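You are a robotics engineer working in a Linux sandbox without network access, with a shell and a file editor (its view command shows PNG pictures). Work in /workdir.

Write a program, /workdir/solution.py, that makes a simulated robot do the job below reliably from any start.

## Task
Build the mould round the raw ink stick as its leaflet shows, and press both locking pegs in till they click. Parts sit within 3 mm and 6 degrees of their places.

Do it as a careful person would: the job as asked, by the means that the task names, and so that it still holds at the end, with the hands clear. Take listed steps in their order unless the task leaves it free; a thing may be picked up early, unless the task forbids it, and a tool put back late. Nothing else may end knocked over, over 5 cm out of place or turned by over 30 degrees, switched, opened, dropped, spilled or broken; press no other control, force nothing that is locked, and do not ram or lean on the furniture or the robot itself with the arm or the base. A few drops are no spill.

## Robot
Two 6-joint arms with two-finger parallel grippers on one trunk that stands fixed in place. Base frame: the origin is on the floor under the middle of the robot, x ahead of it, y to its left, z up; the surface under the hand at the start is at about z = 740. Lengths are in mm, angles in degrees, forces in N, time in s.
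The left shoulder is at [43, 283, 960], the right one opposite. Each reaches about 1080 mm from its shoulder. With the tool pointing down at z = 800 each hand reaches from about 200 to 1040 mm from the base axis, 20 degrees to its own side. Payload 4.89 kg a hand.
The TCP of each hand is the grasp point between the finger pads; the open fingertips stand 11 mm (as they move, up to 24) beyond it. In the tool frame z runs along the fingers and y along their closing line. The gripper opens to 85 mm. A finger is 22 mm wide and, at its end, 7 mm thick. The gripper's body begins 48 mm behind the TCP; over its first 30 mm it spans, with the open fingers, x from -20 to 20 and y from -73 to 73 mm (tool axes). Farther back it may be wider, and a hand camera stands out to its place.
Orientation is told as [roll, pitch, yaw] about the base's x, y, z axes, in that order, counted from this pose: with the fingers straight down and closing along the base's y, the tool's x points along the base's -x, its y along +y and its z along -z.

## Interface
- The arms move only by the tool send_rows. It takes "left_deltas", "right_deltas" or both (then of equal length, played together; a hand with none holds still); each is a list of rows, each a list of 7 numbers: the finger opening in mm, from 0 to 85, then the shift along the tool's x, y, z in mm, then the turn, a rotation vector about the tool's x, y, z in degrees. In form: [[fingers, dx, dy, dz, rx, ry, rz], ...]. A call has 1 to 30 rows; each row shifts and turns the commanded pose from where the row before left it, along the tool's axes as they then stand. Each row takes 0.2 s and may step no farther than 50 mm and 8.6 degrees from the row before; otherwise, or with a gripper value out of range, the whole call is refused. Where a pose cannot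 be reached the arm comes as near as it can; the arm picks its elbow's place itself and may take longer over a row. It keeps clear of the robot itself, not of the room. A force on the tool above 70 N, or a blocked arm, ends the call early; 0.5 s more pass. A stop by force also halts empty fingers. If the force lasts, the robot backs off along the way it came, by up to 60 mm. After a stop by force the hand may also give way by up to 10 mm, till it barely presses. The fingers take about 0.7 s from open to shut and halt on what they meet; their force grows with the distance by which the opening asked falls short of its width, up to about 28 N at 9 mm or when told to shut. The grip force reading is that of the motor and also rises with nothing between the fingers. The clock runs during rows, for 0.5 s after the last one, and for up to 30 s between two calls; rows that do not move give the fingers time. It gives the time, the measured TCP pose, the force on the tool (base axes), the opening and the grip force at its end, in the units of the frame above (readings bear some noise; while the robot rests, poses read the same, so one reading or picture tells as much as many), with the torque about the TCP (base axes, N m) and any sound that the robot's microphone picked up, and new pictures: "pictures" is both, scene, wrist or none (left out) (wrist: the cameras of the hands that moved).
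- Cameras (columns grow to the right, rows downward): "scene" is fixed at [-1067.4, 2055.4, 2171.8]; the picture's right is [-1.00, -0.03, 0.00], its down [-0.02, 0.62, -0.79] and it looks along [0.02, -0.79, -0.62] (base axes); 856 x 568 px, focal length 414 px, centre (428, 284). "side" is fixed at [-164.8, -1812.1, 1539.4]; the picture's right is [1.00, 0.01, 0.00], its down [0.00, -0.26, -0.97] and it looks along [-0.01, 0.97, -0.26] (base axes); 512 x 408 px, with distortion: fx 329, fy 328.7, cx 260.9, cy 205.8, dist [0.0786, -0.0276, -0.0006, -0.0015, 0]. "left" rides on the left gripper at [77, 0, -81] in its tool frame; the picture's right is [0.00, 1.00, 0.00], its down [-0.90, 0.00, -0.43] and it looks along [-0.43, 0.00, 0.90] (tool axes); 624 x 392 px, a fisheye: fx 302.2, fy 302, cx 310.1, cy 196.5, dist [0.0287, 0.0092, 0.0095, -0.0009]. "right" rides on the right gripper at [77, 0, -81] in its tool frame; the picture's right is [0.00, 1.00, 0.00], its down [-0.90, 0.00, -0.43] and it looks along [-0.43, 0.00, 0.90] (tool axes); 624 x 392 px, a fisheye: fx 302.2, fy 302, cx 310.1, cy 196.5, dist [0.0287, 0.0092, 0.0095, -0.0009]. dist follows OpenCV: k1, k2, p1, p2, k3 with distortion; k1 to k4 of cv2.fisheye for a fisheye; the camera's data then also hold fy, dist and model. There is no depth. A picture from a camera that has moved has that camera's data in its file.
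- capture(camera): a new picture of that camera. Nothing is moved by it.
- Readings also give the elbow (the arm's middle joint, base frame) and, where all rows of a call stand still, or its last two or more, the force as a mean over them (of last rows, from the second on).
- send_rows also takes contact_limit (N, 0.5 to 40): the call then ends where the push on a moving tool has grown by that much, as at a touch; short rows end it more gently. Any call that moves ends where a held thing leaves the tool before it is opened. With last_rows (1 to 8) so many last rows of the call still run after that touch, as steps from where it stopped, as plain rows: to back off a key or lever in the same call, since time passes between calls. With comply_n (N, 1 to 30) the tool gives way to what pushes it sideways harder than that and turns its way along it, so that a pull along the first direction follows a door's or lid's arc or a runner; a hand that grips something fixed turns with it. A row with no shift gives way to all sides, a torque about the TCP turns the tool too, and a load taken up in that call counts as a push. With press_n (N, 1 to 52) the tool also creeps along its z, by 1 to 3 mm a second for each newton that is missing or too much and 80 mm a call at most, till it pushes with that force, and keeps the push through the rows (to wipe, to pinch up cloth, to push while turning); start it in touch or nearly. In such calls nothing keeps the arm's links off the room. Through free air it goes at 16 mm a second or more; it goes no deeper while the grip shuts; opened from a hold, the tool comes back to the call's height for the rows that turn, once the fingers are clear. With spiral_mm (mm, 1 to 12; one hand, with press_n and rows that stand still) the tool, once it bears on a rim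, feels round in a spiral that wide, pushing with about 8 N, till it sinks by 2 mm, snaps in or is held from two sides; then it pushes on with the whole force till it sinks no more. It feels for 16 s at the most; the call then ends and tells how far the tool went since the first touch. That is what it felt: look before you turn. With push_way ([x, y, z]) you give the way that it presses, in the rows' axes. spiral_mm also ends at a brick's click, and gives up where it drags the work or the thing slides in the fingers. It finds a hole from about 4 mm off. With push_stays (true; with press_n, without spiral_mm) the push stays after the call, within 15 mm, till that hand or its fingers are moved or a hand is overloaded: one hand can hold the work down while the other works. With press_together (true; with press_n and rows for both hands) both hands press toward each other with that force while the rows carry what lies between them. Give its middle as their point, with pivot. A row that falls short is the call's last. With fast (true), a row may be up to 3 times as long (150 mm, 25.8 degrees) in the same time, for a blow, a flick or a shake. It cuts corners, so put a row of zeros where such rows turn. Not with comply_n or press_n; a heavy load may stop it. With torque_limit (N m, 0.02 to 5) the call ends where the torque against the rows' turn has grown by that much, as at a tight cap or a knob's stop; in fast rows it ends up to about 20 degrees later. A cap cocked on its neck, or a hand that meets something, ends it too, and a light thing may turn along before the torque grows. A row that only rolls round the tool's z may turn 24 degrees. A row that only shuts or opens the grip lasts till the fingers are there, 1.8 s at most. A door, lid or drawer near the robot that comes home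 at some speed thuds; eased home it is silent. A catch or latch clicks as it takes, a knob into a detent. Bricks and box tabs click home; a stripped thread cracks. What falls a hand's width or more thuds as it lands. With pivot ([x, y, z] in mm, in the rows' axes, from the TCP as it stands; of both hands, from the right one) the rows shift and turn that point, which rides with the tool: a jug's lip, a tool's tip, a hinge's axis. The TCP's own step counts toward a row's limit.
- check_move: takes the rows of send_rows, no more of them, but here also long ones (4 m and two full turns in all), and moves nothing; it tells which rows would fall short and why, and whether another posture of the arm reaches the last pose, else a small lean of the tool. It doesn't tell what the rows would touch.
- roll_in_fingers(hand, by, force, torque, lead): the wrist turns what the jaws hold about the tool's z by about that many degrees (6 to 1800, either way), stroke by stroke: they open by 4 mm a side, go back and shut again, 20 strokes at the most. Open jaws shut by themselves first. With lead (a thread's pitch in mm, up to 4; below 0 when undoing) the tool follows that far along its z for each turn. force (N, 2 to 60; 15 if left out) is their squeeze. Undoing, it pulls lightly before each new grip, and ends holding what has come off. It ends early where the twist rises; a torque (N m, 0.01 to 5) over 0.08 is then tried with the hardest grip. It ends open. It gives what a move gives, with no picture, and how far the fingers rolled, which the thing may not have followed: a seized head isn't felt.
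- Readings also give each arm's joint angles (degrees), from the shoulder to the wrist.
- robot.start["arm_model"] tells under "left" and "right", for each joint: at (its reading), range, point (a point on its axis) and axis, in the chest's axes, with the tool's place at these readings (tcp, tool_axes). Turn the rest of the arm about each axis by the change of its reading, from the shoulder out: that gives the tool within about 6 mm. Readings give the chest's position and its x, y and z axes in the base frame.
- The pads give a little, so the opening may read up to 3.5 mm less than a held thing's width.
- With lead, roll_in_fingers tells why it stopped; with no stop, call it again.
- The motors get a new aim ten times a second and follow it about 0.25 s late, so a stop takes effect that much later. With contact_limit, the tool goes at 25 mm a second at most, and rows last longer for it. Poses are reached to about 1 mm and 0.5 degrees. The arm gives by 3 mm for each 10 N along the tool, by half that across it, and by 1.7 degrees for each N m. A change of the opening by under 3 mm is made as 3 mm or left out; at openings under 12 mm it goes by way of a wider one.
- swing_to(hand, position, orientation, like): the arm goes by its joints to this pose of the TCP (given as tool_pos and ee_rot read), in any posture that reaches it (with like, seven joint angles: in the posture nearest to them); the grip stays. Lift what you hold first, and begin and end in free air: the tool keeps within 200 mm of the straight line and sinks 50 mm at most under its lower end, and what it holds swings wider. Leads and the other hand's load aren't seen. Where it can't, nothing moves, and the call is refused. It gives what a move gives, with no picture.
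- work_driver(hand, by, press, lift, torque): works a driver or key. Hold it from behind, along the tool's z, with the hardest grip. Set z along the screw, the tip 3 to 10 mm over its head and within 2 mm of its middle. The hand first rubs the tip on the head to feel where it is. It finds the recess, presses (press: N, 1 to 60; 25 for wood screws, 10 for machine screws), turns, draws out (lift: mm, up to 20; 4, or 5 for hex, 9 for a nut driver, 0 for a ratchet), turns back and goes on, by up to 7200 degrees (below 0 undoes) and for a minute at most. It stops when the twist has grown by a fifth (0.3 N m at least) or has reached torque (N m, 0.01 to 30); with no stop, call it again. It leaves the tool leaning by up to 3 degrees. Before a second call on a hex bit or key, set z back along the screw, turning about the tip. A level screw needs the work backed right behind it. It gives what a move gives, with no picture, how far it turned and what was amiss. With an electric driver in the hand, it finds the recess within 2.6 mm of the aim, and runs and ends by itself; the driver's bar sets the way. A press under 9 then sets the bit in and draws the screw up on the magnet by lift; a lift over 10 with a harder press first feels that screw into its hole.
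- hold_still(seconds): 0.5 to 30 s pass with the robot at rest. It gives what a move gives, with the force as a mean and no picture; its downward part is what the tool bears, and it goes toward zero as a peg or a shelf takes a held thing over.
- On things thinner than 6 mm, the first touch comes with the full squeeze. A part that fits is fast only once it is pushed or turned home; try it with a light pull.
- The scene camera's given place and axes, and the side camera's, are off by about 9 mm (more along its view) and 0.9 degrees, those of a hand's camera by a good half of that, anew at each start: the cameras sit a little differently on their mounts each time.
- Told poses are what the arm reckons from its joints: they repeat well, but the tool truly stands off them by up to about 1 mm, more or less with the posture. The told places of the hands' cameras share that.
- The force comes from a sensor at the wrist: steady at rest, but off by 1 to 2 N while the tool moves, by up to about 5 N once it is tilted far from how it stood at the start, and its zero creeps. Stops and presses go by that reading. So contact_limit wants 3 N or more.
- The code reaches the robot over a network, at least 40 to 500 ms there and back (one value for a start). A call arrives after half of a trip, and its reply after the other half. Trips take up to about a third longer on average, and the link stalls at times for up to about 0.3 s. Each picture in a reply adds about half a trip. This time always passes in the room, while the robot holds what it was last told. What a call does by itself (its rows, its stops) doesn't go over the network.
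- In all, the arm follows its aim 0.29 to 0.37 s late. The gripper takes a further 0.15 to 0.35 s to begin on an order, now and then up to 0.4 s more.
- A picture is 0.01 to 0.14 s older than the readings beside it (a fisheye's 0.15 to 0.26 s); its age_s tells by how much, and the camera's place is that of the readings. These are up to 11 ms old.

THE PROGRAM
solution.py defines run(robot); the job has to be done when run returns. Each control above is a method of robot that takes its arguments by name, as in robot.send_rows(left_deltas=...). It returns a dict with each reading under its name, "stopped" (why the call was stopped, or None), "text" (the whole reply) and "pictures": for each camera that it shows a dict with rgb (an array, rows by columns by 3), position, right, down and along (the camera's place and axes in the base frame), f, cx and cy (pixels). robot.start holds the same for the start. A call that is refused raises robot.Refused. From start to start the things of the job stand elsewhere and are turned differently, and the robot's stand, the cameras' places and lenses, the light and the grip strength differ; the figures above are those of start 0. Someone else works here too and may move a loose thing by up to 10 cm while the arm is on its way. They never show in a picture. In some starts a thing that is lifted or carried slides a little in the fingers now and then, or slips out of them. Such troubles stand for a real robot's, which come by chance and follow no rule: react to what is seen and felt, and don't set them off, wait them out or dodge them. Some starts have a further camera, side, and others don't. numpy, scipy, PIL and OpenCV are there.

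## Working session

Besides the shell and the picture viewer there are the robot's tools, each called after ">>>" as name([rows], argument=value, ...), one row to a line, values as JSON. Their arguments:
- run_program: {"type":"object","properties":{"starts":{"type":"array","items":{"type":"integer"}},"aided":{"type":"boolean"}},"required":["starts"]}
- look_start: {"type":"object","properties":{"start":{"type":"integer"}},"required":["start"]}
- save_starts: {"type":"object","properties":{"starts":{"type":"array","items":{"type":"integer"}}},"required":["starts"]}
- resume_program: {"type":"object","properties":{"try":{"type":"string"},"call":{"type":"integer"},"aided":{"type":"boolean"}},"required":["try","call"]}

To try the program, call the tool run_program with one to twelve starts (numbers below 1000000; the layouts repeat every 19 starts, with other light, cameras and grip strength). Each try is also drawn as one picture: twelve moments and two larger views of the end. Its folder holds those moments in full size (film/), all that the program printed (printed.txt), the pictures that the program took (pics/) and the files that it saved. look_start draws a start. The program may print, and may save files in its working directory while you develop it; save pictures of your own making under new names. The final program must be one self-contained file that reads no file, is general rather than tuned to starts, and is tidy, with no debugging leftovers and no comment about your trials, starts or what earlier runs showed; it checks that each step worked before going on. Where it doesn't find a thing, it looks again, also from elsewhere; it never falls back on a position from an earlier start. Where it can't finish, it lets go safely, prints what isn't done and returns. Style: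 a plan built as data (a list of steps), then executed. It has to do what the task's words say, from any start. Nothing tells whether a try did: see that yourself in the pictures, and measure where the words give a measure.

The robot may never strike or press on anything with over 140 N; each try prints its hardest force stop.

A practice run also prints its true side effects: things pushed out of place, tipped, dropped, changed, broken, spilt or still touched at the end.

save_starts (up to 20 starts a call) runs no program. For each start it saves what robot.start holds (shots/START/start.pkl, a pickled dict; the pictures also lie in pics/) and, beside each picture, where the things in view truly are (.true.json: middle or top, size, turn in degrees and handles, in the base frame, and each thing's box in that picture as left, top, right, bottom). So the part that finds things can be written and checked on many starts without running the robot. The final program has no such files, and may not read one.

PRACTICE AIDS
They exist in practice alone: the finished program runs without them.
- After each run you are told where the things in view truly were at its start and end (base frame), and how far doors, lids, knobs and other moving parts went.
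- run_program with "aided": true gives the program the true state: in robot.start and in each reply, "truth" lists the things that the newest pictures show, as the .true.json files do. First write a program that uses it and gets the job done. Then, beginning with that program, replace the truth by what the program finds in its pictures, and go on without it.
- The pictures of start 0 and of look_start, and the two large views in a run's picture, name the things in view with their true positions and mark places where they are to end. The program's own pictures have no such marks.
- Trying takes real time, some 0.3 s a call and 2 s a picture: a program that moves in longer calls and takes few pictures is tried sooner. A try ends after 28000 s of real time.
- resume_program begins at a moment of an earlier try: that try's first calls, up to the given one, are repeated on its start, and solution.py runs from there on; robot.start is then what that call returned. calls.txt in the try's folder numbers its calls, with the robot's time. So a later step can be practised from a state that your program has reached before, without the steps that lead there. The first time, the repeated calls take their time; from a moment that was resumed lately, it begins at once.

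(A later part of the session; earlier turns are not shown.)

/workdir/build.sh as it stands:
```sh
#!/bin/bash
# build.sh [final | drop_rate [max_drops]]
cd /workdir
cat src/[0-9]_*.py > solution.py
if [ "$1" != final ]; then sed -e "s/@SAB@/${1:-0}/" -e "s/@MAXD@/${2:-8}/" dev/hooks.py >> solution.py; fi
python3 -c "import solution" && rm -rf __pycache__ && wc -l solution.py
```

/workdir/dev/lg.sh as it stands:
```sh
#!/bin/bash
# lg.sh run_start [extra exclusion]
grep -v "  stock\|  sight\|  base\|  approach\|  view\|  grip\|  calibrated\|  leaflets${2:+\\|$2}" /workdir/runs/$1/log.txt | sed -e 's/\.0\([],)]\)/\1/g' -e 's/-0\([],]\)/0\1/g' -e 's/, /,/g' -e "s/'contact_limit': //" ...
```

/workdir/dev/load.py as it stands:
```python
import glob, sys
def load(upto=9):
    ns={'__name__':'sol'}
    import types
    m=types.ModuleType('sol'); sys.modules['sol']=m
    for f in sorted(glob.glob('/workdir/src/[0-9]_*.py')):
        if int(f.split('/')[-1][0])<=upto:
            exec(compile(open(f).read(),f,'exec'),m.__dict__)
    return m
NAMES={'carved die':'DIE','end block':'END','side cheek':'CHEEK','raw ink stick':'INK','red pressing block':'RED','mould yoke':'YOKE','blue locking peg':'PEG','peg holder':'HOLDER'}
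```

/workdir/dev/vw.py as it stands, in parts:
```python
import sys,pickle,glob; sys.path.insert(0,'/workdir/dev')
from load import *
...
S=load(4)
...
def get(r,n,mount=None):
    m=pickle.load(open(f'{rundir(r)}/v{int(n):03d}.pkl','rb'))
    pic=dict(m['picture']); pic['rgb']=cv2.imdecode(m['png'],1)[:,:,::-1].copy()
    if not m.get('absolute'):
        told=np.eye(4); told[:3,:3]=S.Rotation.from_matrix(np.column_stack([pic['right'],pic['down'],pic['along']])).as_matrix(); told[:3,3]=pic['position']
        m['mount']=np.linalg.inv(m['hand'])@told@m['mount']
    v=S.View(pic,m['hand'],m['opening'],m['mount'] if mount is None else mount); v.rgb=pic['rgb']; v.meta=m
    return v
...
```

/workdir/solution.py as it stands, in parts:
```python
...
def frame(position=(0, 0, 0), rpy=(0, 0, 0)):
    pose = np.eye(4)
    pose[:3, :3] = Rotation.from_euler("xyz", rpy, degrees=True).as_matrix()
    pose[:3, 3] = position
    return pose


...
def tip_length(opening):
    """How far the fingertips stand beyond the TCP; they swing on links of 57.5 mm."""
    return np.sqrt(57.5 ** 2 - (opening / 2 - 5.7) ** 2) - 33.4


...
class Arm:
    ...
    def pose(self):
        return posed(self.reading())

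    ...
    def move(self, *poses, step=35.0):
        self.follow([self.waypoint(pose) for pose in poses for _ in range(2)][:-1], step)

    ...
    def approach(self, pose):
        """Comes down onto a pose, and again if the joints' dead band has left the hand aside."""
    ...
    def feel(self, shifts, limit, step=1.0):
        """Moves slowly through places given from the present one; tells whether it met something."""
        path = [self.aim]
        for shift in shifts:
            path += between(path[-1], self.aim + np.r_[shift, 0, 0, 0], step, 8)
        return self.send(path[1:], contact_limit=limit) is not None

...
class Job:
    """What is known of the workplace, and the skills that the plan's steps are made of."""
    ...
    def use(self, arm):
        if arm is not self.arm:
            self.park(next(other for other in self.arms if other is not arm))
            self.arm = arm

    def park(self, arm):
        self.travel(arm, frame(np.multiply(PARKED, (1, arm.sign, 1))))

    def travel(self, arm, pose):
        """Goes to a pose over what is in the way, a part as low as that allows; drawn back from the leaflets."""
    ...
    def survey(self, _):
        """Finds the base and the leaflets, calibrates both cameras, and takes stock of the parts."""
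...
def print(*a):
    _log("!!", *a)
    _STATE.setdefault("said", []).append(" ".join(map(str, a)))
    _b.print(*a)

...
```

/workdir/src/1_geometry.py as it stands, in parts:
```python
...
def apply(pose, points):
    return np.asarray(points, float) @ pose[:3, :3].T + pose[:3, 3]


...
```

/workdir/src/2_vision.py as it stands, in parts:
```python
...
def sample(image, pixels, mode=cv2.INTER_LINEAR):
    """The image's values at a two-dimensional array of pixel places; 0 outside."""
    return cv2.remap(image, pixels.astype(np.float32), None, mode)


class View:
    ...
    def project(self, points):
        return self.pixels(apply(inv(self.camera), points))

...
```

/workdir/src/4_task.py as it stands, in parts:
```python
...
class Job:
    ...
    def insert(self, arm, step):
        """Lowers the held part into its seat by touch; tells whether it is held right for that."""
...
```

>>> run_program(starts=[300,301,302,303,304,305,306,307])

```text
start 300: the program ran to its end; ended at 700 s after 264 calls; force stops 0; side effects: none; picture: runs/022_start300/film.png
truly, at the start (base frame, mm): carved die middle [568.0, 163.0, 746.0], turned -25.0 degrees; end block middle [585.0, 259.0, 754.0], turned -6.0 degrees; side cheek middle [621.0, -177.0, 754.0], turned -178.0 degrees; end block middle [573.0, 333.0, 754.0], turned -50.0 degrees; side cheek middle [722.0, -34.0, 754.0], turned 0.0 degrees; raw ink stick middle [600.0, 396.0, 746.0], turned -9.0 degrees; red pressing block middle [758.0, 345.0, 749.0], turned -43.0 degrees; mould yoke middle [671.0, 266.0, 746.0], turned -90.0 degrees; blue locking peg middle [676.0, 126.0, 749.0], turned -111.0 degrees; blue locking peg middle [594.0, 57.0, 749.0], turned 19.0 degrees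; brass brush cap middle [670.0, 585.0, 761.0], turned -90.0 degrees; peg holder middle [617.0, -98.0, 756.0], turned -90.0 degrees; cork stopper middle [747.0, 587.0, 751.0], turned -90.0 degrees; pocket brush middle [589.0, 635.0, 752.0], turned 0.0 degrees; brush rest middle [590.0, 650.0, 746.0], turned -90.0 degrees; white mixing dish middle [670.0, 662.0, 749.0], turned -90.0 degrees
truly, at the end (base frame, mm): carved die middle [747.0, 100.0, 766.0], turned 90.0 degrees; end block middle [747.0, 153.0, 774.0], turned 90.0 degrees; side cheek middle [768.0, 100.0, 774.0], turned -90.0 degrees; end block middle [747.0, 47.0, 774.0], turned -90.0 degrees; side cheek middle [726.0, 100.0, 774.0], turned 90.0 degrees; raw ink stick middle [747.0, 99.0, 778.0], turned 90.0 degrees; red pressing block middle [747.0, 100.0, 793.0], turned 90.0 degrees; mould yoke middle [747.0, 100.0, 809.0], turned -90.0 degrees; blue locking peg middle [747.0, 17.0, 811.0], turned 169.0 degrees; blue locking peg middle [747.0, 183.0, 811.0], turned -179.0 degrees; blue-bound cane middle [575.0, -605.0, 755.0], turned -179.0 degrees; pocket brush middle [589.0, 635.0, 752.0], turned 0.0 degrees; white-bound cane middle [621.0, -605.0, 755.0], turned -179.0 degrees; brush rest middle [590.0, 650.0, 746.0], turned -90.0 degrees; cane rest middle [642.0, -605.0, 746.0], turned -90.0 degrees; red-bound cane middle [667.0, -605.0, 755.0], turned -179.0 degrees
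put in the pressing block: the pressing block does not lie as it did

start 301: the program ran to its end; ended at 1308 s after 431 calls; force stops 0; side effects: none; picture: runs/022_start301/film.png
truly, at the start (base frame, mm): carved die middle [541.0, 204.0, 746.0], turned 120.0 degrees; end block middle [773.0, -150.0, 754.0], turned 24.0 degrees; side cheek middle [691.0, -267.0, 754.0], turned -174.0 degrees; end block middle [496.0, 112.0, 754.0], turned -171.0 degrees; side cheek middle [665.0, -386.0, 754.0], turned 31.0 degrees; raw ink stick middle [504.0, -180.0, 746.0], turned 111.0 degrees; red pressing block middle [729.0, 136.0, 749.0], turned -113.0 degrees; mould yoke middle [602.0, -86.0, 746.0], turned 70.0 degrees; blue locking peg middle [493.0, -32.0, 749.0], turned -169.0 degrees; blue locking peg middle [480.0, -321.0, 749.0], turned -123.0 degrees; peg holder middle [567.0, -298.0, 756.0], turned -90.0 degrees; brass brush cap middle [620.0, 385.0, 761.0], turned -90.0 degrees; cork stopper middle [697.0, 387.0, 751.0], turned -90.0 degrees; pocket brush middle [539.0, 435.0, 752.0], turned 0.0 degrees; brush rest middle [540.0, 450.0, 746.0], turned -90.0 degrees; white mixing dish middle [620.0, 462.0, 749.0], turned -90.0 degrees
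truly, at the end (base frame, mm): carved die middle [697.0, -100.0, 766.0], turned 90.0 degrees; end block middle [697.0, -47.0, 774.0], turned 90.0 degrees; side cheek middle [718.0, -100.0, 774.0], turned -90.0 degrees; end block middle [697.0, -153.0, 774.0], turned -180.0 degrees; side cheek middle [677.0, -100.0, 774.0], turned 90.0 degrees; raw ink stick middle [696.0, -100.0, 778.0], turned 90.0 degrees; red pressing block middle [697.0, -100.0, 793.0], turned 90.0 degrees; mould yoke middle [697.0, -100.0, 809.0], turned 90.0 degrees; blue locking peg middle [697.0, -183.0, 811.0], turned -169.0 degrees; blue locking peg middle [697.0, -17.0, 811.0], turned -164.0 degrees; brass brush cap middle [620.0, 385.0, 761.0], turned -90.0 degrees; peg holder middle [567.0, -298.0, 756.0], turned -90.0 degrees; paint block middle [662.0, 630.0, 753.0], turned -90.0 degrees; blue-bound cane middle [525.0, -805.0, 755.0], turned -179.0 degrees; teal water pot middle [697.0, 465.0, 761.0], turned -90.0 degrees; white-bound cane middle [571.0, -805.0, 755.0], turned -179.0 degrees
set the first end block: test drop of the end block
set the first end block: test drop of the end block
set the second end block: test drop of the end block
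set the second end block: test drop of the end block
set the second end block: test drop of the end block
set the first side cheek: test drop of the side cheek

start 302: the program ran to its end; ended at 1141 s after 427 calls; force stops 0; side effects: none; picture: runs/022_start302/film.png
truly, at the start (base frame, mm): carved die middle [932.0, 219.0, 746.0], turned -167.0 degrees; end block middle [662.0, 83.0, 754.0], turned 43.0 degrees; side cheek middle [870.0, -121.0, 754.0], turned 94.0 degrees; end block middle [593.0, 102.0, 754.0], turned 146.0 degrees; side cheek middle [820.0, -343.0, 754.0], turned 176.0 degrees; raw ink stick middle [674.0, 167.0, 746.0], turned 92.0 degrees; red pressing block middle [799.0, 141.0, 749.0], turned -121.0 degrees; mould yoke middle [645.0, -32.0, 746.0], turned -134.0 degrees; blue locking peg middle [856.0, -27.0, 749.0], turned -11.0 degrees; blue locking peg middle [812.0, -203.0, 749.0], turned -152.0 degrees; peg holder middle [667.0, -248.0, 756.0], turned -90.0 degrees; brass brush cap middle [720.0, 435.0, 761.0], turned -90.0 degrees; pocket brush middle [639.0, 485.0, 752.0], turned 0.0 degrees
truly, at the end (base frame, mm): 
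set the first end block: the end block slipped from the fingers
set the first end block: test drop of the end block
put in the ink stick: test drop of the ink stick
put in the pressing block: test drop of the pressing block
lay the yoke on the posts: the yoke slipped from the fingers

start 303: the program ran to its end; ended at 1372 s after 466 calls; force stops 0; side effects: none; picture: runs/022_start303/film.png
truly, at the start (base frame, mm): carved die middle [622.0, 20.0, 746.0], turned 83.0 degrees; end block middle [780.0, 283.0, 754.0], turned 101.0 degrees; side cheek middle [798.0, -273.0, 754.0], turned -99.0 degrees; end block middle [771.0, 115.0, 754.0], turned 11.0 degrees; side cheek middle [651.0, -224.0, 754.0], turned 61.0 degrees; raw ink stick middle [603.0, 392.0, 746.0], turned 74.0 degrees; red pressing block middle [639.0, 293.0, 749.0], turned 18.0 degrees; mould yoke middle [554.0, 37.0, 746.0], turned 83.0 degrees; blue locking peg middle [485.0, -111.0, 750.0], turned -174.0 degrees; blue locking peg middle [715.0, -114.0, 749.0], turned 95.0 degrees; peg holder middle [567.0, -148.0, 756.0], turned -90.0 degrees; mould leaflet middle [903.0, 37.0, 873.0], turned -88.0 degrees; brass brush cap middle [620.0, 535.0, 761.0], turned -90.0 degrees; cork stopper middle [697.0, 537.0, 751.0], turned -90.0 degrees
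truly, at the end (base frame, mm): carved die middle [628.0, 21.0, 746.0], turned 96.0 degrees; end block middle [780.0, 283.0, 754.0], turned 101.0 degrees; side cheek middle [798.0, -273.0, 754.0], turned -99.0 degrees; end block middle [771.0, 115.0, 754.0], turned 11.0 degrees; side cheek middle [651.0, -224.0, 754.0], turned 61.0 degrees; raw ink stick middle [603.0, 392.0, 746.0], turned 74.0 degrees; red pressing block middle [639.0, 293.0, 749.0], turned 18.0 degrees; mould yoke middle [554.0, 37.0, 746.0], turned 83.0 degrees; blue locking peg middle [485.0, -111.0, 750.0], turned -174.0 degrees; blue locking peg middle [715.0, -114.0, 749.0], turned 95.0 degrees; pocket brush middle [539.0, 585.0, 752.0], turned 0.0 degrees; brush rest middle [540.0, 600.0, 746.0], turned -90.0 degrees; blue-bound cane middle [525.0, -655.0, 755.0], turned -179.0 degrees; brass brush cap middle [620.0, 535.0, 761.0], turned -90.0 degrees; white-bound cane middle [571.0, -655.0, 755.0], turned -179.0 degrees; white mixing dish middle [620.0, 612.0, 749.0], turned -90.0 degrees
lay the carved die between the pins: test drop of the carved die
lay the carved die between the pins: the fingers met something at the carved die
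lay the carved die between the pins: the fingers met something at the carved die
lay the carved die between the pins: the fingers met something at the carved die
lay the carved die between the pins: the fingers met something at the carved die
lay the carved die between the pins: the fingers met something at the carved die
lay the carved die between the pins: the fingers met something at the carved die
lay the carved die between the pins: the fingers met something at the carved die
lay the carved die between the pins: the fingers met something at the carved die
lay the carved die between the pins: the fingers met something at the carved die
lay the carved die between the pins: the fingers met something at the carved die
lay the carved die between the pins: the fingers met something at the carved die
lay the carved die between the pins: the fingers met something at the carved die
lay the carved die between the pins: the fingers met something at the carved die
lay the carved die between the pins: the fingers met something at the carved die
lay the carved die between the pins: the fingers met something at the carved die
lay the carved die between the pins: the fingers met something at the carved die
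lay the carved die between the pins: the fingers met something at the carved die
lay the carved die between the pins: the fingers met something at the carved die
lay the carved die between the pins: the fingers met something at the carved die
lay the carved die between the pins: the fingers met something at the carved die
lay the carved die between the pins: the fingers met something at the carved die
lay the carved die between the pins: the fingers met something at the carved die
lay the carved die between the pins: the fingers met something at the carved die
Not done: lay the carved die between the pins; set the first end block; set the second end block; set the first side cheek; set the second side cheek; put in the ink stick; put in the pressing block; lay the yoke on the posts; stick the first peg in; press the first peg home; stick the second peg in; press the second peg home; check the finished mould

start 304: the program ran to its end; ended at 851 s after 317 calls; force stops 0; side effects: none; picture: runs/022_start304/film.png
truly, at the start (base frame, mm): carved die middle [740.0, 258.0, 746.0], turned -124.0 degrees; end block middle [722.0, 367.0, 754.0], turned -42.0 degrees; side cheek middle [720.0, -196.0, 754.0], turned -179.0 degrees; end block middle [825.0, -39.0, 754.0], turned -19.0 degrees; side cheek middle [762.0, -116.0, 754.0], turned 157.0 degrees; raw ink stick middle [569.0, 162.0, 746.0], turned 92.0 degrees; red pressing block middle [596.0, 257.0, 749.0], turned -31.0 degrees; mould yoke middle [663.0, 83.0, 746.0], turned 105.0 degrees; blue locking peg middle [593.0, -236.0, 749.0], turned -179.0 degrees; blue locking peg middle [554.0, -26.0, 749.0], turned 117.0 degrees; peg holder middle [617.0, -148.0, 756.0], turned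 -90.0 degrees
truly, at the end (base frame, mm): carved die middle [747.0, 50.0, 766.0], turned 90.0 degrees; end block middle [747.0, -3.0, 774.0], turned 90.0 degrees; side cheek middle [768.0, 50.0, 774.0], turned -90.0 degrees; end block middle [747.0, 103.0, 774.0], turned -90.0 degrees; side cheek middle [726.0, 50.0, 774.0], turned 90.0 degrees; raw ink stick middle [747.0, 50.0, 778.0], turned 91.0 degrees; red pressing block middle [748.0, 50.0, 793.0], turned -90.0 degrees; mould yoke middle [747.0, 51.0, 809.0], turned 90.0 degrees; blue locking peg middle [747.0, 133.0, 811.0], turned -177.0 degrees; blue locking peg middle [747.0, -33.0, 811.0], turned 179.0 degrees; pocket brush middle [589.0, 585.0, 752.0], turned 0.0 degrees; blue-bound cane middle [575.0, -655.0, 755.0], turned -179.0 degrees; brush rest middle [590.0, 600.0, 746.0], turned -90.0 degrees; white-bound cane middle [621.0, -655.0, 755.0], turned -179.0 degrees; brass brush cap middle [670.0, 535.0, 761.0], turned -90.0 degrees; cane rest middle [642.0, -655.0, 746.0], turned -90.0 degrees
put in the pressing block: test drop of the pressing block
stick the second peg in: test drop of the locking peg
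stick the second peg in: test drop of the locking peg

start 305: the program ran to its end; ended at 667 s after 240 calls; force stops 0; side effects: none; picture: runs/022_start305/film.png
truly, at the start (base frame, mm): carved die middle [617.0, 249.0, 746.0], turned -67.0 degrees; end block middle [601.0, 29.0, 754.0], turned -156.0 degrees; side cheek middle [550.0, -144.0, 754.0], turned 175.0 degrees; end block middle [506.0, 217.0, 754.0], turned -63.0 degrees; side cheek middle [717.0, -295.0, 754.0], turned 2.0 degrees; raw ink stick middle [764.0, -11.0, 746.0], turned 104.0 degrees; red pressing block middle [545.0, -33.0, 749.0], turned 15.0 degrees; mould yoke middle [492.0, -276.0, 746.0], turned 85.0 degrees; blue locking peg middle [519.0, 130.0, 749.0], turned 139.0 degrees; blue locking peg middle [615.0, -362.0, 749.0], turned 82.0 degrees; brass brush cap middle [620.0, 385.0, 761.0], turned -90.0 degrees; peg holder middle [567.0, -298.0, 756.0], turned -90.0 degrees; pocket brush middle [539.0, 435.0, 752.0], turned 0.0 degrees; cork stopper middle [697.0, 387.0, 751.0], turned -90.0 degrees; brush rest middle [540.0, 450.0, 746.0], turned -90.0 degrees; white mixing dish middle [620.0, 462.0, 749.0], turned -90.0 degrees
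truly, at the end (base frame, mm): carved die middle [697.0, -100.0, 766.0], turned -90.0 degrees; end block middle [697.0, -47.0, 774.0], turned 180.0 degrees; side cheek middle [718.0, -100.0, 774.0], turned -90.0 degrees; end block middle [697.0, -153.0, 774.0], turned -89.0 degrees; side cheek middle [677.0, -100.0, 774.0], turned 90.0 degrees; raw ink stick middle [697.0, -100.0, 778.0], turned 90.0 degrees; red pressing block middle [698.0, -100.0, 793.0], turned -90.0 degrees; mould yoke middle [697.0, -100.0, 809.0], turned 90.0 degrees; blue locking peg middle [697.0, -183.0, 811.0], turned 169.0 degrees; blue locking peg middle [697.0, -17.0, 811.0], turned 178.0 degrees; white mixing dish middle [620.0, 462.0, 749.0], turned -90.0 degrees; brass brush cap middle [620.0, 385.0, 761.0], turned -90.0 degrees; peg holder middle [567.0, -298.0, 756.0], turned -90.0 degrees; paint block middle [662.0, 630.0, 753.0], turned -90.0 degrees; teal water pot middle [697.0, 465.0, 761.0], turned -90.0 degrees; blue-bound cane middle [525.0, -805.0, 755.0], turned -179.0 degrees

start 306: the program ran to its end; ended at 834 s after 312 calls; force stops 0; side effects: none; picture: runs/022_start306/film.png
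truly, at the start (base frame, mm): carved die middle [597.0, 198.0, 746.0], turned -158.0 degrees; end block middle [716.0, 195.0, 754.0], turned -169.0 degrees; side cheek middle [749.0, -159.0, 754.0], turned 93.0 degrees; end block middle [644.0, 349.0, 754.0], turned 43.0 degrees; side cheek middle [657.0, -256.0, 754.0], turned 49.0 degrees; raw ink stick middle [516.0, 287.0, 746.0], turned 48.0 degrees; red pressing block middle [784.0, 370.0, 749.0], turned 12.0 degrees; mould yoke middle [554.0, 70.0, 746.0], turned -157.0 degrees; blue locking peg middle [638.0, 290.0, 749.0], turned -173.0 degrees; blue locking peg middle [678.0, -117.0, 749.0], turned -63.0 degrees; peg holder middle [567.0, -148.0, 756.0], turned -90.0 degrees; brass brush cap middle [620.0, 535.0, 761.0], turned -90.0 degrees; cork stopper middle [697.0, 537.0, 751.0], turned -90.0 degrees; pocket brush middle [539.0, 585.0, 752.0], turned 0.0 degrees; brush rest middle [540.0, 600.0, 746.0], turned -90.0 degrees; white mixing dish middle [620.0, 612.0, 749.0], turned -90.0 degrees
truly, at the end (base frame, mm): carved die middle [697.0, 50.0, 766.0], turned 90.0 degrees; end block middle [697.0, -3.0, 774.0], turned 180.0 degrees; side cheek middle [718.0, 50.0, 774.0], turned 90.0 degrees; end block middle [697.0, 102.0, 774.0], turned 0.0 degrees; side cheek middle [677.0, 50.0, 774.0], turned 90.0 degrees; raw ink stick middle [698.0, 50.0, 778.0], turned 90.0 degrees; red pressing block middle [697.0, 49.0, 793.0], turned 90.0 degrees; mould yoke middle [697.0, 50.0, 809.0], turned -90.0 degrees; blue locking peg middle [697.0, 133.0, 811.0], turned 178.0 degrees; blue locking peg middle [697.0, -33.0, 811.0], turned 164.0 degrees; pocket brush middle [539.0, 585.0, 752.0], turned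 0.0 degrees; brush rest middle [540.0, 600.0, 746.0], turned -90.0 degrees; blue-bound cane middle [525.0, -655.0, 755.0], turned -179.0 degrees; brass brush cap middle [620.0, 535.0, 761.0], turned -90.0 degrees; white-bound cane middle [571.0, -655.0, 755.0], turned -179.0 degrees; cane rest middle [592.0, -655.0, 746.0], turned -90.0 degrees
lay the carved die between the pins: the carved die slipped from the fingers
lay the carved die between the pins: the carved die does not lie as it did
set the first side cheek: test drop of the side cheek

start 307: the program ran to its end; ended at 888 s after 311 calls; force stops 0; side effects: none; picture: runs/022_start307/film.png
truly, at the start (base frame, mm): carved die middle [680.0, 338.0, 746.0], turned 40.0 degrees; end block middle [530.0, 227.0, 754.0], turned 111.0 degrees; side cheek middle [740.0, -293.0, 754.0], turned -49.0 degrees; end block middle [476.0, 5.0, 754.0], turned -178.0 degrees; side cheek middle [725.0, -179.0, 754.0], turned -30.0 degrees; raw ink stick middle [529.0, 165.0, 746.0], turned 13.0 degrees; red pressing block middle [734.0, 186.0, 749.0], turned -89.0 degrees; mould yoke middle [600.0, 121.0, 746.0], turned 89.0 degrees; blue locking peg middle [542.0, -57.0, 749.0], turned 179.0 degrees; blue locking peg middle [510.0, -298.0, 749.0], turned -163.0 degrees; peg holder middle [567.0, -198.0, 756.0], turned -90.0 degrees; brass brush cap middle [620.0, 485.0, 761.0], turned -90.0 degrees; pocket brush middle [539.0, 535.0, 752.0], turned 0.0 degrees; cork stopper middle [697.0, 487.0, 751.0], turned -90.0 degrees; brush rest middle [540.0, 550.0, 746.0], turned -90.0 degrees; white mixing dish middle [620.0, 562.0, 749.0], turned -90.0 degrees
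truly, at the end (base frame, mm): carved die middle [697.0, 0.0, 766.0], turned 90.0 degrees; end block middle [697.0, 53.0, 774.0], turned -90.0 degrees; side cheek middle [676.0, 0.0, 774.0], turned -90.0 degrees; end block middle [697.0, -53.0, 774.0], turned -180.0 degrees; side cheek middle [718.0, 0.0, 774.0], turned -90.0 degrees; red pressing block middle [697.0, 0.0, 793.0], turned -90.0 degrees; mould yoke middle [697.0, 0.0, 809.0], turned 90.0 degrees; blue locking peg middle [697.0, 83.0, 811.0], turned -169.0 degrees; blue locking peg middle [697.0, -83.0, 811.0], turned -107.0 degrees; brush rest middle [540.0, 550.0, 746.0], turned -90.0 degrees; blue-bound cane middle [525.0, -705.0, 755.0], turned -179.0 degrees; white mixing dish middle [620.0, 562.0, 749.0], turned -90.0 degrees; white-bound cane middle [571.0, -705.0, 755.0], turned -179.0 degrees; cane rest middle [592.0, -705.0, 746.0], turned -90.0 degrees; red-bound cane middle [617.0, -705.0, 755.0], turned -179.0 degrees; teal water pot middle [697.0, 565.0, 761.0], turned -90.0 degrees
lay the carved die between the pins: the carved die slipped from the fingers
stick the first peg in: test drop of the locking peg
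```

```bash
cd /workdir && dev/lg.sh 022_start303 "  hyp\|  held\|  taken" | cut -c1-230 | head -50; echo ....; dev/lg.sh 022_start302 "  hyp\|  held\|  taken" | cut -c1-230 | tail -16;  python3 dev/vw.py 022_start303 full 27 28 34 35
```

```text
> fit [lay the carved die between the pins]
> take [left,carved die:0.91@[621.9,20.2,746.1,0,0,82.5],grasp(w24.0 m0 c0 [0,0,20.8,0,0,180])]
  measure take carved die:1.00@[621.6,20,746.4,0,0,82.4] from [621.9,20.2,746.1,0,0,82.5]
  send t=140.9 {7} -> None [] at [621.6,19.7,767.6,0.2,0,-97.5] aimz 767.1 F [-0.6,0.9,0.7] open 33.2
> line_up [left,lay the carved die between the pins,[0,0]]
  send t=152.4 {} -> None ['heard: thud'] at [621.6,19.8,885.8,-3.9,-4.1,-97.8] aimz 885.2 F [0,0.4,0.6] open 29.9
  SABOTAGE at [621.6,19.8,885.8,-3.9,-4.1,-97.8] 0
!! lay the carved die between the pins: test drop of the carved die
> recover [lay the carved die between the pins]
> hunt [carved die:1.00@[620,18.7,864.7,3.9,4.1,82.2]]
  located carved die:0.94@[628.8,21.3,746.3,1.2,0,-84.2] in [21,22,23,24,25] (5s) TRUE []
> note [carved die:0.94@[628.8,21.3,746.3,1.2,0,-84.2]]
> re [[21,22,23,24,25]]
> fit [lay the carved die between the pins]
> take [left,carved die:1.00@[628.8,21.3,746.1,0,0,95.7],grasp(w24.0 m0 c6 [24,0,20.8,0,0,180])]
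  measure take carved die:1.00@[628.6,21,746.4,0,0,95.8] from [628.8,21.3,746.1,0,0,95.7]
  send t=212.8 {7} -> stopped in row 10 (left hand): the force on the tool changed by as muc [] at [626.8,44.6,777.7,-0.1,-0.2,-84.2] aimz 777.7 F [-0.2,-0.2,0.6] open 32.8
!! lay the carved die between the pins: the fingers met something at the carved die
> recover [lay the carved die between the pins]
> hunt [carved die:1.00@[628.8,21.3,746.1,0,0,95.7]]
  located carved die:0.92@[628.9,21.3,746.3,-1.2,0,95.8] in [28,29,30,31,32] (5s) TRUE []
> note [carved die:0.92@[628.9,21.3,746.3,-1.2,0,95.8]]
> re [[28,29,30,31,32]]
> fit [lay the carved die between the pins]
> take [left,carved die:1.00@[628.8,21.1,746.2,0,0,95.8],grasp(w24.0 m0 c6 [24,0,20.8,0,0,0])]
  measure take carved die:1.00@[629.1,21.6,746.4,0,0,95.7] from [628.8,21.1,746.2,0,0,95.8]
  send t=266.4 {7} -> stopped in row 10 (left hand): the force on the tool changed by as muc [] at [627.4,45,777.7,-0.1,0.1,95.9] aimz 777.7 F [-0.7,0.3,1.2] open 32.8
!! lay the carved die between the pins: the fingers met something at the carved die
> recover [lay the carved die between the pins]
> hunt [carved die:1.00@[628.8,21.1,746.2,0,0,95.8]]
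  located carved die:0.95@[628.9,21.2,746.3,-1.1,0.1,95.8] in [35,36,37,38,39] (5s) TRUE []
> note [carved die:0.95@[628.9,21.2,746.3,-1.1,0.1,95.8]]
> re [[35,36,37,38,39]]
> fit [lay the carved die between the pins]
> take [left,carved die:0.97@[628.8,21.2,746.1,0,0,95.7],grasp(w24.0 m0 c12 [16,0,23.3,0,0,180])]
  measure take carved die:1.00@[628.6,21.1,746.4,0,0,95.7] from [628.8,21.2,746.1,0,0,95.7]
  send t=315.5 {7} -> stopped in row 11 (left hand): the force on the tool changed by as muc [] at [627,37.3,777.7,-0.1,0.1,-84.4] aimz 777.7 F [-1.1,0.6,1.5] open 28.4
!! lay the carved die between the pins: the fingers met something at the carved die
> recover [lay the carved die between the pins]
> hunt [carved die:0.97@[628.8,21.2,746.1,0,0,95.7]]
  located carved die:0.89@[628.8,21.3,746.2,-1.1,0,95.8] in [42,43,44,45,46] (6s) TRUE []
> note [carved die:0.89@[628.8,21.3,746.2,-1.1,0,95.8]]
> re [[42,43,44,45,46]]
> fit [lay the carved die between the pins]
> take [left,carved die:1.00@[628.7,20.9,746.2,0,0,95.8],grasp(w24.0 m0 c12 [16,0,23.3,0,0,0])]
  measure take carved die:0.98@[628.9,21.4,746.4,0,0,95.8] from [628.7,20.9,746.2,0,0,95.8]
  send t=367.9 {7} -> stopped in row 11 (left hand): the force on the tool changed by as muc [] at [627.1,37.7,777.6,-0.4,0,95.8] aimz 777.6 F [-0.7,0.5,0.7] open 28.7
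!! lay the carved die between the pins: the fingers met something at the carved die
> recover [lay the carved die between the pins]
> hunt [carved die:1.00@[628.7,20.9,746.2,0,0,95.8]]
....
> take [right,locking peg:0.99@[659.4,-59.8,749.5,0,0,-1.3],grasp(w19 m0 c0 [-24.5,0,17,0,45,180])]
  measure take locking peg:0.98@[659.4,-59.4,749.5,0,0,-1] from [659.4,-59.8,749.5,0,0,-1.3]
  send t=1058.4 {7} -> None [] at [635.1,-59.1,766.1,0.4,45,179.5] aimz 766.4 F [3.2,0.4,0] open 28.4
> line_up [right,stick the second peg in,[0,0]]
  send t=1086.5 {10} -> None [] at [777.8,32.2,848.1,-0.2,-45.5,0.6] aimz 846.8 F [2.7,0.3,4.2] open 18.4
  measure fit locking peg:0.94@[796.8,32.7,820.9,-179.2,89.7,-88.8] from [796.9,32.6,820.5,-175.3,90,-85]
> press [press the second peg home]
  send t=1099.8 {4} -> stopped in row 18 (right hand): the force on the tool changed by as mu [] at [798.4,32.5,866.3,0,0,0.3] aimz 866.3 F [-0.5,1.1,1.6] open 0.0
  send t=1106.6 {38} -> None ['heard: snap'] at [798.9,32.6,855.5,0.2,-0.6,0.3] aimz 839.3 F [-0.8,-0.6,28.1] open 0.0
> inspect [check the finished mould]
> re [[136,137,138,139,140]]
  reed side cheek:0.95@[818,-50.4,773.7,2.3,-0.1,90.1] from [818.4,-50.3,773.4,0,0,90.2]
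  reed side cheek:0.74@[776.3,-50.3,773.8,-0.1,0.1,90.1] from [776.6,-50.4,773.4,0,0,90.2]
  reed yoke:0.81@[797.4,-50,808.5,0,0,90.4] from [797.5,-50.3,808.4,0,0,90.2]
  reed locking peg:1.00@[797.3,-133.1,811,31.6,88.8,127.8] from [797.8,-133.3,810.4,139.3,90,-130.6]
  reed locking peg:0.94@[796.9,32.8,811,148.1,88.8,-119.1] from [797.2,32.7,810.4,139.3,90,-130.6]
```

View /workdir/view/v.png

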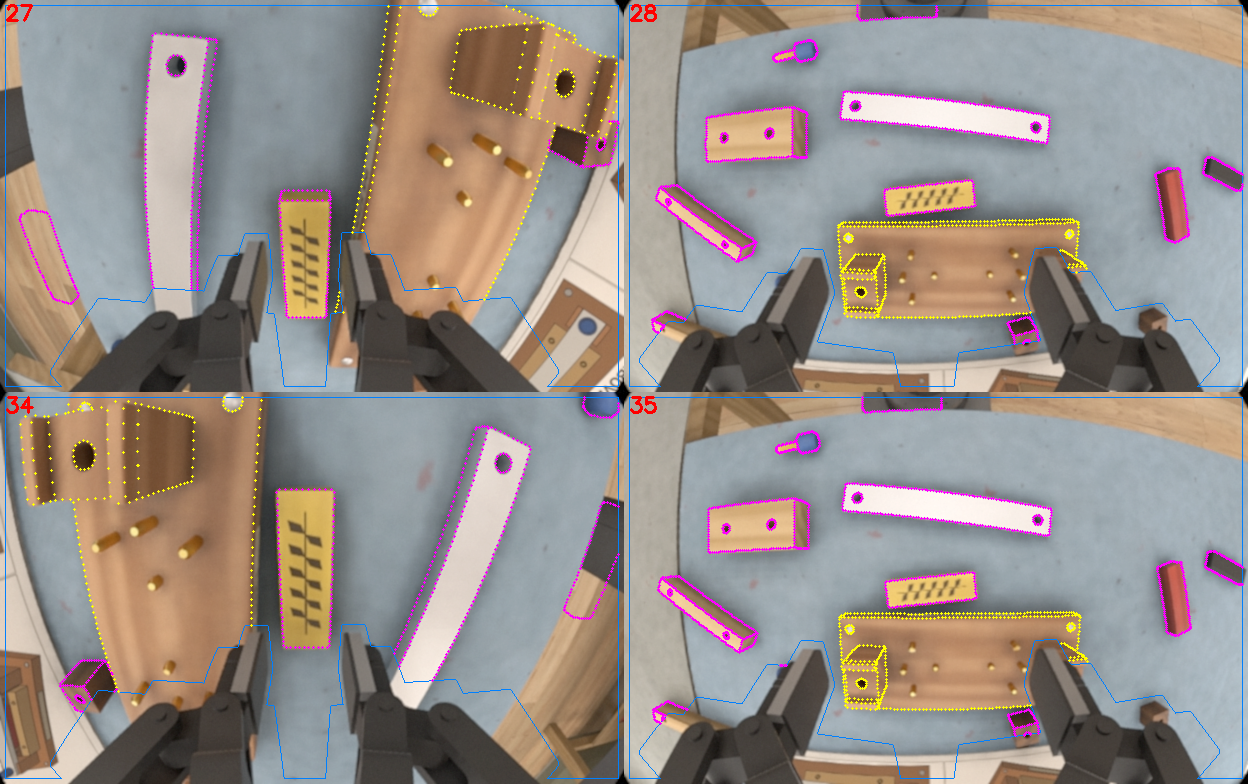

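```bash
cd /workdir && cat > /tmp/lab.py <<'EOF'
import sys; sys.path.insert(0,'/workdir/dev')
from vw import *
rows=[]
last=get('022_start303',40).meta
for n in (27,34,41,28,30,31):
    v=get('022_start303',n); base=v.meta['base']
    u,w=np.meshgrid(np.linspace(-80,80,1280),np.linspace(55,38,136))
    im=S.sample(v.rgb,v.project(S.apply(base,np.dstack([u,w,np.full(u.shape,-5.0)]))),cv2.INTER_CUBIC)[:,:,::-1].copy()
    for k in (44.65,47.65): cv2.line(im,(0,int((55-k)*8)),(200,int((55-k)*8)),(0,0,255),1); cv2.line(im,(1080,int((55-k)*8)),(1280,int((55-k)*8)),(0,0,255),1)
    cv2.putText(im,f"{n} eye {S.apply(np.linalg.inv(base),v.eye).round()}",(5,14),0,0.5,(0,0,255),1)
    rows.append(im)
cv2.imwrite('/workdir/view/v.png',(255*(np.vstack(rows)/255.)**0.7).astype(np.uint8))
EOF
python3 /tmp/lab.py; dev/lg.sh 022_start303 | grep "stopped in\|> take" | cut -c1-200 | awk 'NR%2==1{a=$0} NR%2==0{print a; print}' | sed -e 's/.*grasp/grasp/' -e 's/.* at \[/   at [/' | paste - - | head -30
```

```text
grasp(w24.0 m0 c0 [0,0,20.8,0,0,180])]	grasp(w24.0 m0 c6 [24,0,20.8,0,0,180])]
   at [626.8,44.6,777.7,-0.1,-0.2,-84.2] aimz 777.7 F [-0.2,-0.2,0.6] open 32.8	grasp(w24.0 m0 c6 [24,0,20.8,0,0,0])]
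   at [627.4,45,777.7,-0.1,0.1,95.9] aimz 777.7 F [-0.7,0.3,1.2] open 32.8	grasp(w24.0 m0 c12 [16,0,23.3,0,0,180])]
   at [627,37.3,777.7,-0.1,0.1,-84.4] aimz 777.7 F [-1.1,0.6,1.5] open 28.4	grasp(w24.0 m0 c12 [16,0,23.3,0,0,0])]
   at [627.1,37.7,777.6,-0.4,0,95.8] aimz 777.6 F [-0.7,0.5,0.7] open 28.7	grasp(w24.0 m0 c9 [7,0,23.3,0,0,180])]
   at [627.9,28.7,777.7,-0.2,0,-84.4] aimz 777.7 F [-0.5,1,0.9] open 28.7	grasp(w24.0 m0 c9 [7,0,23.3,0,0,0])]
   at [628.4,28.3,777.9,0,0.2,95.8] aimz 777.9 F [0,0,0.4] open 28.7	grasp(w24.0 m0 c6 [24,0,20.8,0,0,180])]
   at [626.7,44.9,777.5,-0.1,0,-84.2] aimz 777.5 F [-0.4,0.7,0.4] open 33.2	grasp(w24.0 m0 c8 [0,0,23.3,0,0,180])]
   at [629.2,21.5,777.8,0,0,-84.1] aimz 777.8 F [-0.6,0,0.6] open 28.4	grasp(w24.0 m0 c8 [0,0,23.3,0,0,0])]
   at [629.3,21.4,778,0,0.2,95.5] aimz 778.0 F [-0.9,0.5,0.7] open 28.7	grasp(w24.0 m0 c6 [24,0,20.8,0,0,0])]
   at [627.1,45,777.4,-0.1,-0.1,95.8] aimz 777.4 F [-0.8,0,0] open 33.2	grasp(w24.0 m0 c12 [16,0,23.3,0,0,180])]
   at [627.3,36.9,777.7,0,-0.1,-84.2] aimz 777.7 F [-0.6,0.5,1.9] open 28.7	grasp(w24.0 m0 c12 [16,0,23.3,0,0,0])]
   at [627,37.3,777.7,-0.1,0,95.7] aimz 777.7 F [-1.4,0.2,0.5] open 28.7	grasp(w24.0 m0 c9 [7,0,23.3,0,0,180])]
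   at [627.8,28.8,777.6,0.1,0.1,-84.4] aimz 777.6 F [-0.3,1.5,2.2] open 28.4	grasp(w24.0 m0 c9 [7,0,23.3,0,0,0])]
   at [628.1,28.3,777.7,-0.1,-0.1,95.8] aimz 777.7 F [-1.1,1,1] open 28.4	grasp(w24.0 m0 c6 [24,0,20.8,0,0,180])]
   at [626.8,45.1,777.6,-0.1,0,-84.3] aimz 777.6 F [0.1,0.1,1.6] open 32.8	grasp(w24.0 m0 c8 [0,0,23.3,0,0,180])]
   at [628.8,20.9,777.9,-0.1,-0.1,-84.3] aimz 777.9 F [-0.6,0.9,1.2] open 28.1	grasp(w24.0 m0 c6 [24,0,20.8,0,0,0])]
   at [626.6,45.8,777.5,-0.1,0,95.6] aimz 777.5 F [-0.6,0.9,0] open 33.7	grasp(w24.0 m0 c8 [0,0,23.3,0,0,0])]
   at [629.3,20.9,777.8,0,-0.1,95.7] aimz 777.8 F [-0.1,0.5,0.6] open 28.1	grasp(w24.0 m0 c12 [16,0,23.3,0,0,180])]
   at [627.5,37.5,777.6,-0.1,-0.1,-84.1] aimz 777.6 F [-0.3,0.5,1.3] open 28.7	grasp(w24.0 m0 c12 [16,0,23.3,0,0,0])]
   at [626.5,37.7,777.6,-0.3,-0.1,95.8] aimz 777.6 F [0.2,-0.2,0.3] open 28.4	grasp(w24.0 m0 c9 [7,0,23.3,0,0,180])]
   at [628.3,28.3,777.9,-0.1,-0.1,-84.1] aimz 777.9 F [-0.5,0.6,1.1] open 28.7	grasp(w24.0 m0 c6 [24,0,20.8,0,0,180])]
   at [626.7,45.2,777.3,0.2,0,-84.2] aimz 777.3 F [0.4,1,1.5] open 33.2	grasp(w24.0 m0 c9 [7,0,23.3,0,0,0])]
```

View /workdir/view/v.png

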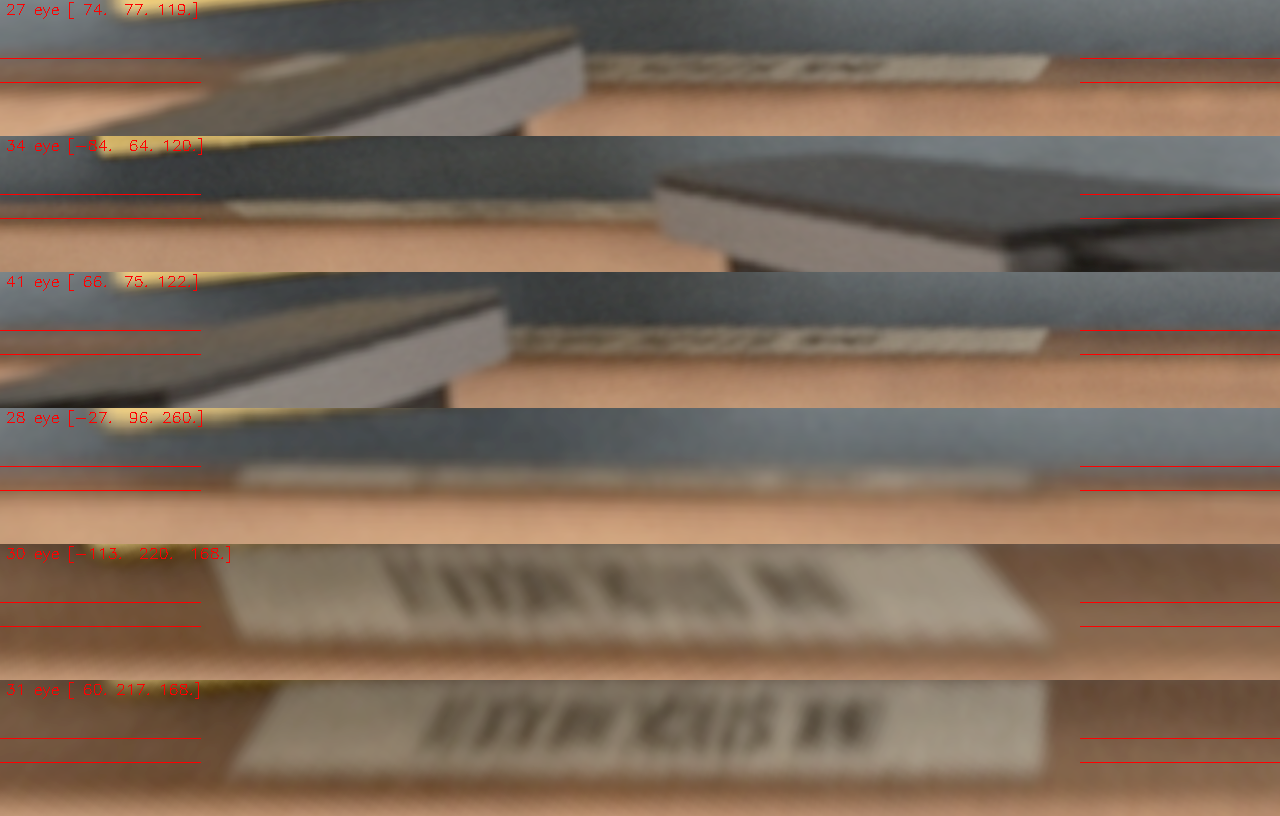

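```bash
cd /workdir && cat > dev/exp_finger.py <<'EOF'

def run(robot):
    job = Job(robot); job.survey(None)
    arm = job.arms[1]; job.use(arm)
    for u, yaw, half, gaps in ((-20, 90, 15, (5, 7.5, 9, 11, 13, 15, 17, 20)), (-62, 90, 15, (9, 11, 13)), (-20, 0, 11, (-1, 1, 2, 4))):
        arm.asked = 30.0
        for gap in gaps:
            hand = frame(apply(arm.base, (u, 44.65 + gap + half, 30)), (0, 0, yaw))
            job.travel(arm, hand)
            arm.approach(hand)
            met = arm.feel([(0, 0, -24.5)], limit=4)
            p = apply(inv(arm.base), arm.pose[:3, 3])
            print("u", u, "yaw", yaw, "gap", round(p[1] - 44.65 - (arm.opening / 2 if yaw else 11), 1), met, "tcp over plate", round(p[2], 1), arm.reply["right_wrist_force"], arm.reply["right_wrist_torque"])
            arm.move(hand, step=8)
    job.park(arm)
EOF
./build.sh 0 && cat dev/exp_finger.py >> solution.py
```

```text
1782 solution.py
```

>>> run_program(starts=[3])

```text
start 3: the program ran to its end; ended at 310 s after 104 calls; force stops 0; side effects: none; picture: runs/023_start3/film.png
truly, at the start (base frame, mm): carved die middle [679.0, 339.0, 746.0], turned 40.0 degrees; end block middle [530.0, 227.0, 754.0], turned 111.0 degrees; side cheek middle [740.0, -293.0, 754.0], turned -49.0 degrees; end block middle [476.0, 5.0, 754.0], turned -178.0 degrees; side cheek middle [725.0, -179.0, 754.0], turned -29.0 degrees; raw ink stick middle [529.0, 165.0, 746.0], turned 13.0 degrees; red pressing block middle [734.0, 187.0, 749.0], turned -89.0 degrees; mould yoke middle [600.0, 121.0, 746.0], turned 89.0 degrees; blue locking peg middle [542.0, -57.0, 749.0], turned 179.0 degrees; blue locking peg middle [510.0, -298.0, 749.0], turned -163.0 degrees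; peg holder middle [567.0, -198.0, 756.0], turned -90.0 degrees; brass brush cap middle [620.0, 485.0, 761.0], turned -90.0 degrees; cork stopper middle [697.0, 487.0, 751.0], turned -90.0 degrees; mould leaflet middle [906.0, -17.0, 873.0], turned -91.0 degrees
truly, at the end (base frame, mm): carved die middle [679.0, 339.0, 746.0], turned 40.0 degrees; end block middle [530.0, 227.0, 754.0], turned 111.0 degrees; side cheek middle [740.0, -293.0, 754.0], turned -49.0 degrees; end block middle [476.0, 5.0, 754.0], turned -178.0 degrees; side cheek middle [725.0, -179.0, 754.0], turned -29.0 degrees; raw ink stick middle [529.0, 165.0, 746.0], turned 13.0 degrees; red pressing block middle [734.0, 187.0, 749.0], turned -89.0 degrees; mould yoke middle [600.0, 121.0, 746.0], turned 89.0 degrees; blue locking peg middle [542.0, -57.0, 749.0], turned 179.0 degrees; blue locking peg middle [510.0, -298.0, 749.0], turned -163.0 degrees; pocket brush middle [539.0, 535.0, 752.0], turned 0.0 degrees; brush rest middle [540.0, 550.0, 746.0], turned -90.0 degrees; blue-bound cane middle [525.0, -705.0, 755.0], turned -179.0 degrees; white mixing dish middle [620.0, 562.0, 749.0], turned -90.0 degrees; white-bound cane middle [571.0, -705.0, 755.0], turned -179.0 degrees; cane rest middle [592.0, -705.0, 746.0], turned -90.0 degrees
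u -20 yaw 90 gap 4.6 True tcp over plate 23.6 [0.2, 0.3, 0.5] [-0.02, 0.02, 0.0]
u -20 yaw 90 gap 7.9 True tcp over plate 18.2 [-0.4, 0.0, 0.7] [0.0, -0.02, 0.01]
u -20 yaw 90 gap 8.7 True tcp over plate 17.9 [0.0, 0.0, 1.2] [-0.03, -0.01, 0.01]
u -20 yaw 90 gap 11.3 True tcp over plate 18.2 [-0.5, 0.3, 0.3] [-0.02, -0.06, 0.0]
u -20 yaw 90 gap 13.6 True tcp over plate 14.8 [-0.2, 0.6, 0.3] [-0.06, 0.03, 0.02]
u -20 yaw 90 gap 14.7 False tcp over plate 5.3 [-0.3, 0.5, -0.2] [-0.05, -0.04, 0.01]
u -20 yaw 90 gap 17.5 False tcp over plate 5.3 [-0.2, -0.1, 0.1] [0.01, -0.02, 0.01]
u -20 yaw 90 gap 20.8 False tcp over plate 5.2 [-0.5, -0.1, 0.2] [0.01, -0.08, -0.01]
u -62 yaw 90 gap 9.3 True tcp over plate 18.0 [-0.9, 0.0, 0.3] [0.0, -0.14, 0.0]
u -62 yaw 90 gap 10.8 True tcp over plate 18.0 [-0.5, 0.0, 0.9] [0.03, -0.05, 0.0]
u -62 yaw 90 gap 13.7 True tcp over plate 14.1 [-0.9, -0.2, 0.6] [0.03, -0.05, -0.01]
u -20 yaw 0 gap -1.1 True tcp over plate 23.9 [-0.6, -0.4, 1.2] [0.05, -0.09, 0.0]
u -20 yaw 0 gap 1.3 False tcp over plate 5.1 [-0.3, -0.2, -0.2] [0.01, -0.03, -0.01]
u -20 yaw 0 gap 1.9 False tcp over plate 4.6 [-0.4, 0.1, 0.4] [-0.02, -0.05, 0.0]
u -20 yaw 0 gap 4.1 False tcp over plate 4.9 [-0.6, -0.4, -0.1] [0.05, -0.1, 0.0]
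```

```bash
cd /workdir && cat > dev/exp_finger.py <<'EOF'

def run(robot):
    job = Job(robot); job.survey(None)
    arm = job.arms[1]; job.use(arm)
    for opening, yaw, gaps in ((30, 90, (14, 16, 18, 20, 23, 26, 29, 32, 35, 38, 42)), (6, 0, (1, 2.5, 4, 6, 8, 10)), (30, 0, (2, 4, 7))):
        arm.asked = float(opening)
        half = opening / 2 if yaw else 11
        for gap in gaps:
            hand = frame(apply(arm.base, (-83 + (22 if (opening, yaw) == (30, 0) else 0), 18.65 + gap + half, 76)), (0, 0, yaw))
            job.travel(arm, hand)
            arm.approach(hand)
            met = arm.feel([(0, 0, -50 - 18 * (gap > 27))], limit=4)
            p = apply(inv(arm.base), arm.pose[:3, 3])
            print("open", arm.opening, "yaw", yaw, "gap", round(p[1] - 18.65 - (arm.opening / 2 if yaw else 11), 1), met, "lip over tip", round(49.9 - p[2] + tip_length(arm.opening), 1), arm.reply["right_wrist_force"])
            arm.move(hand, step=8)
    job.park(arm)
EOF
./build.sh 0 && cat dev/exp_finger.py >> solution.py
```

```text
1782 solution.py
```

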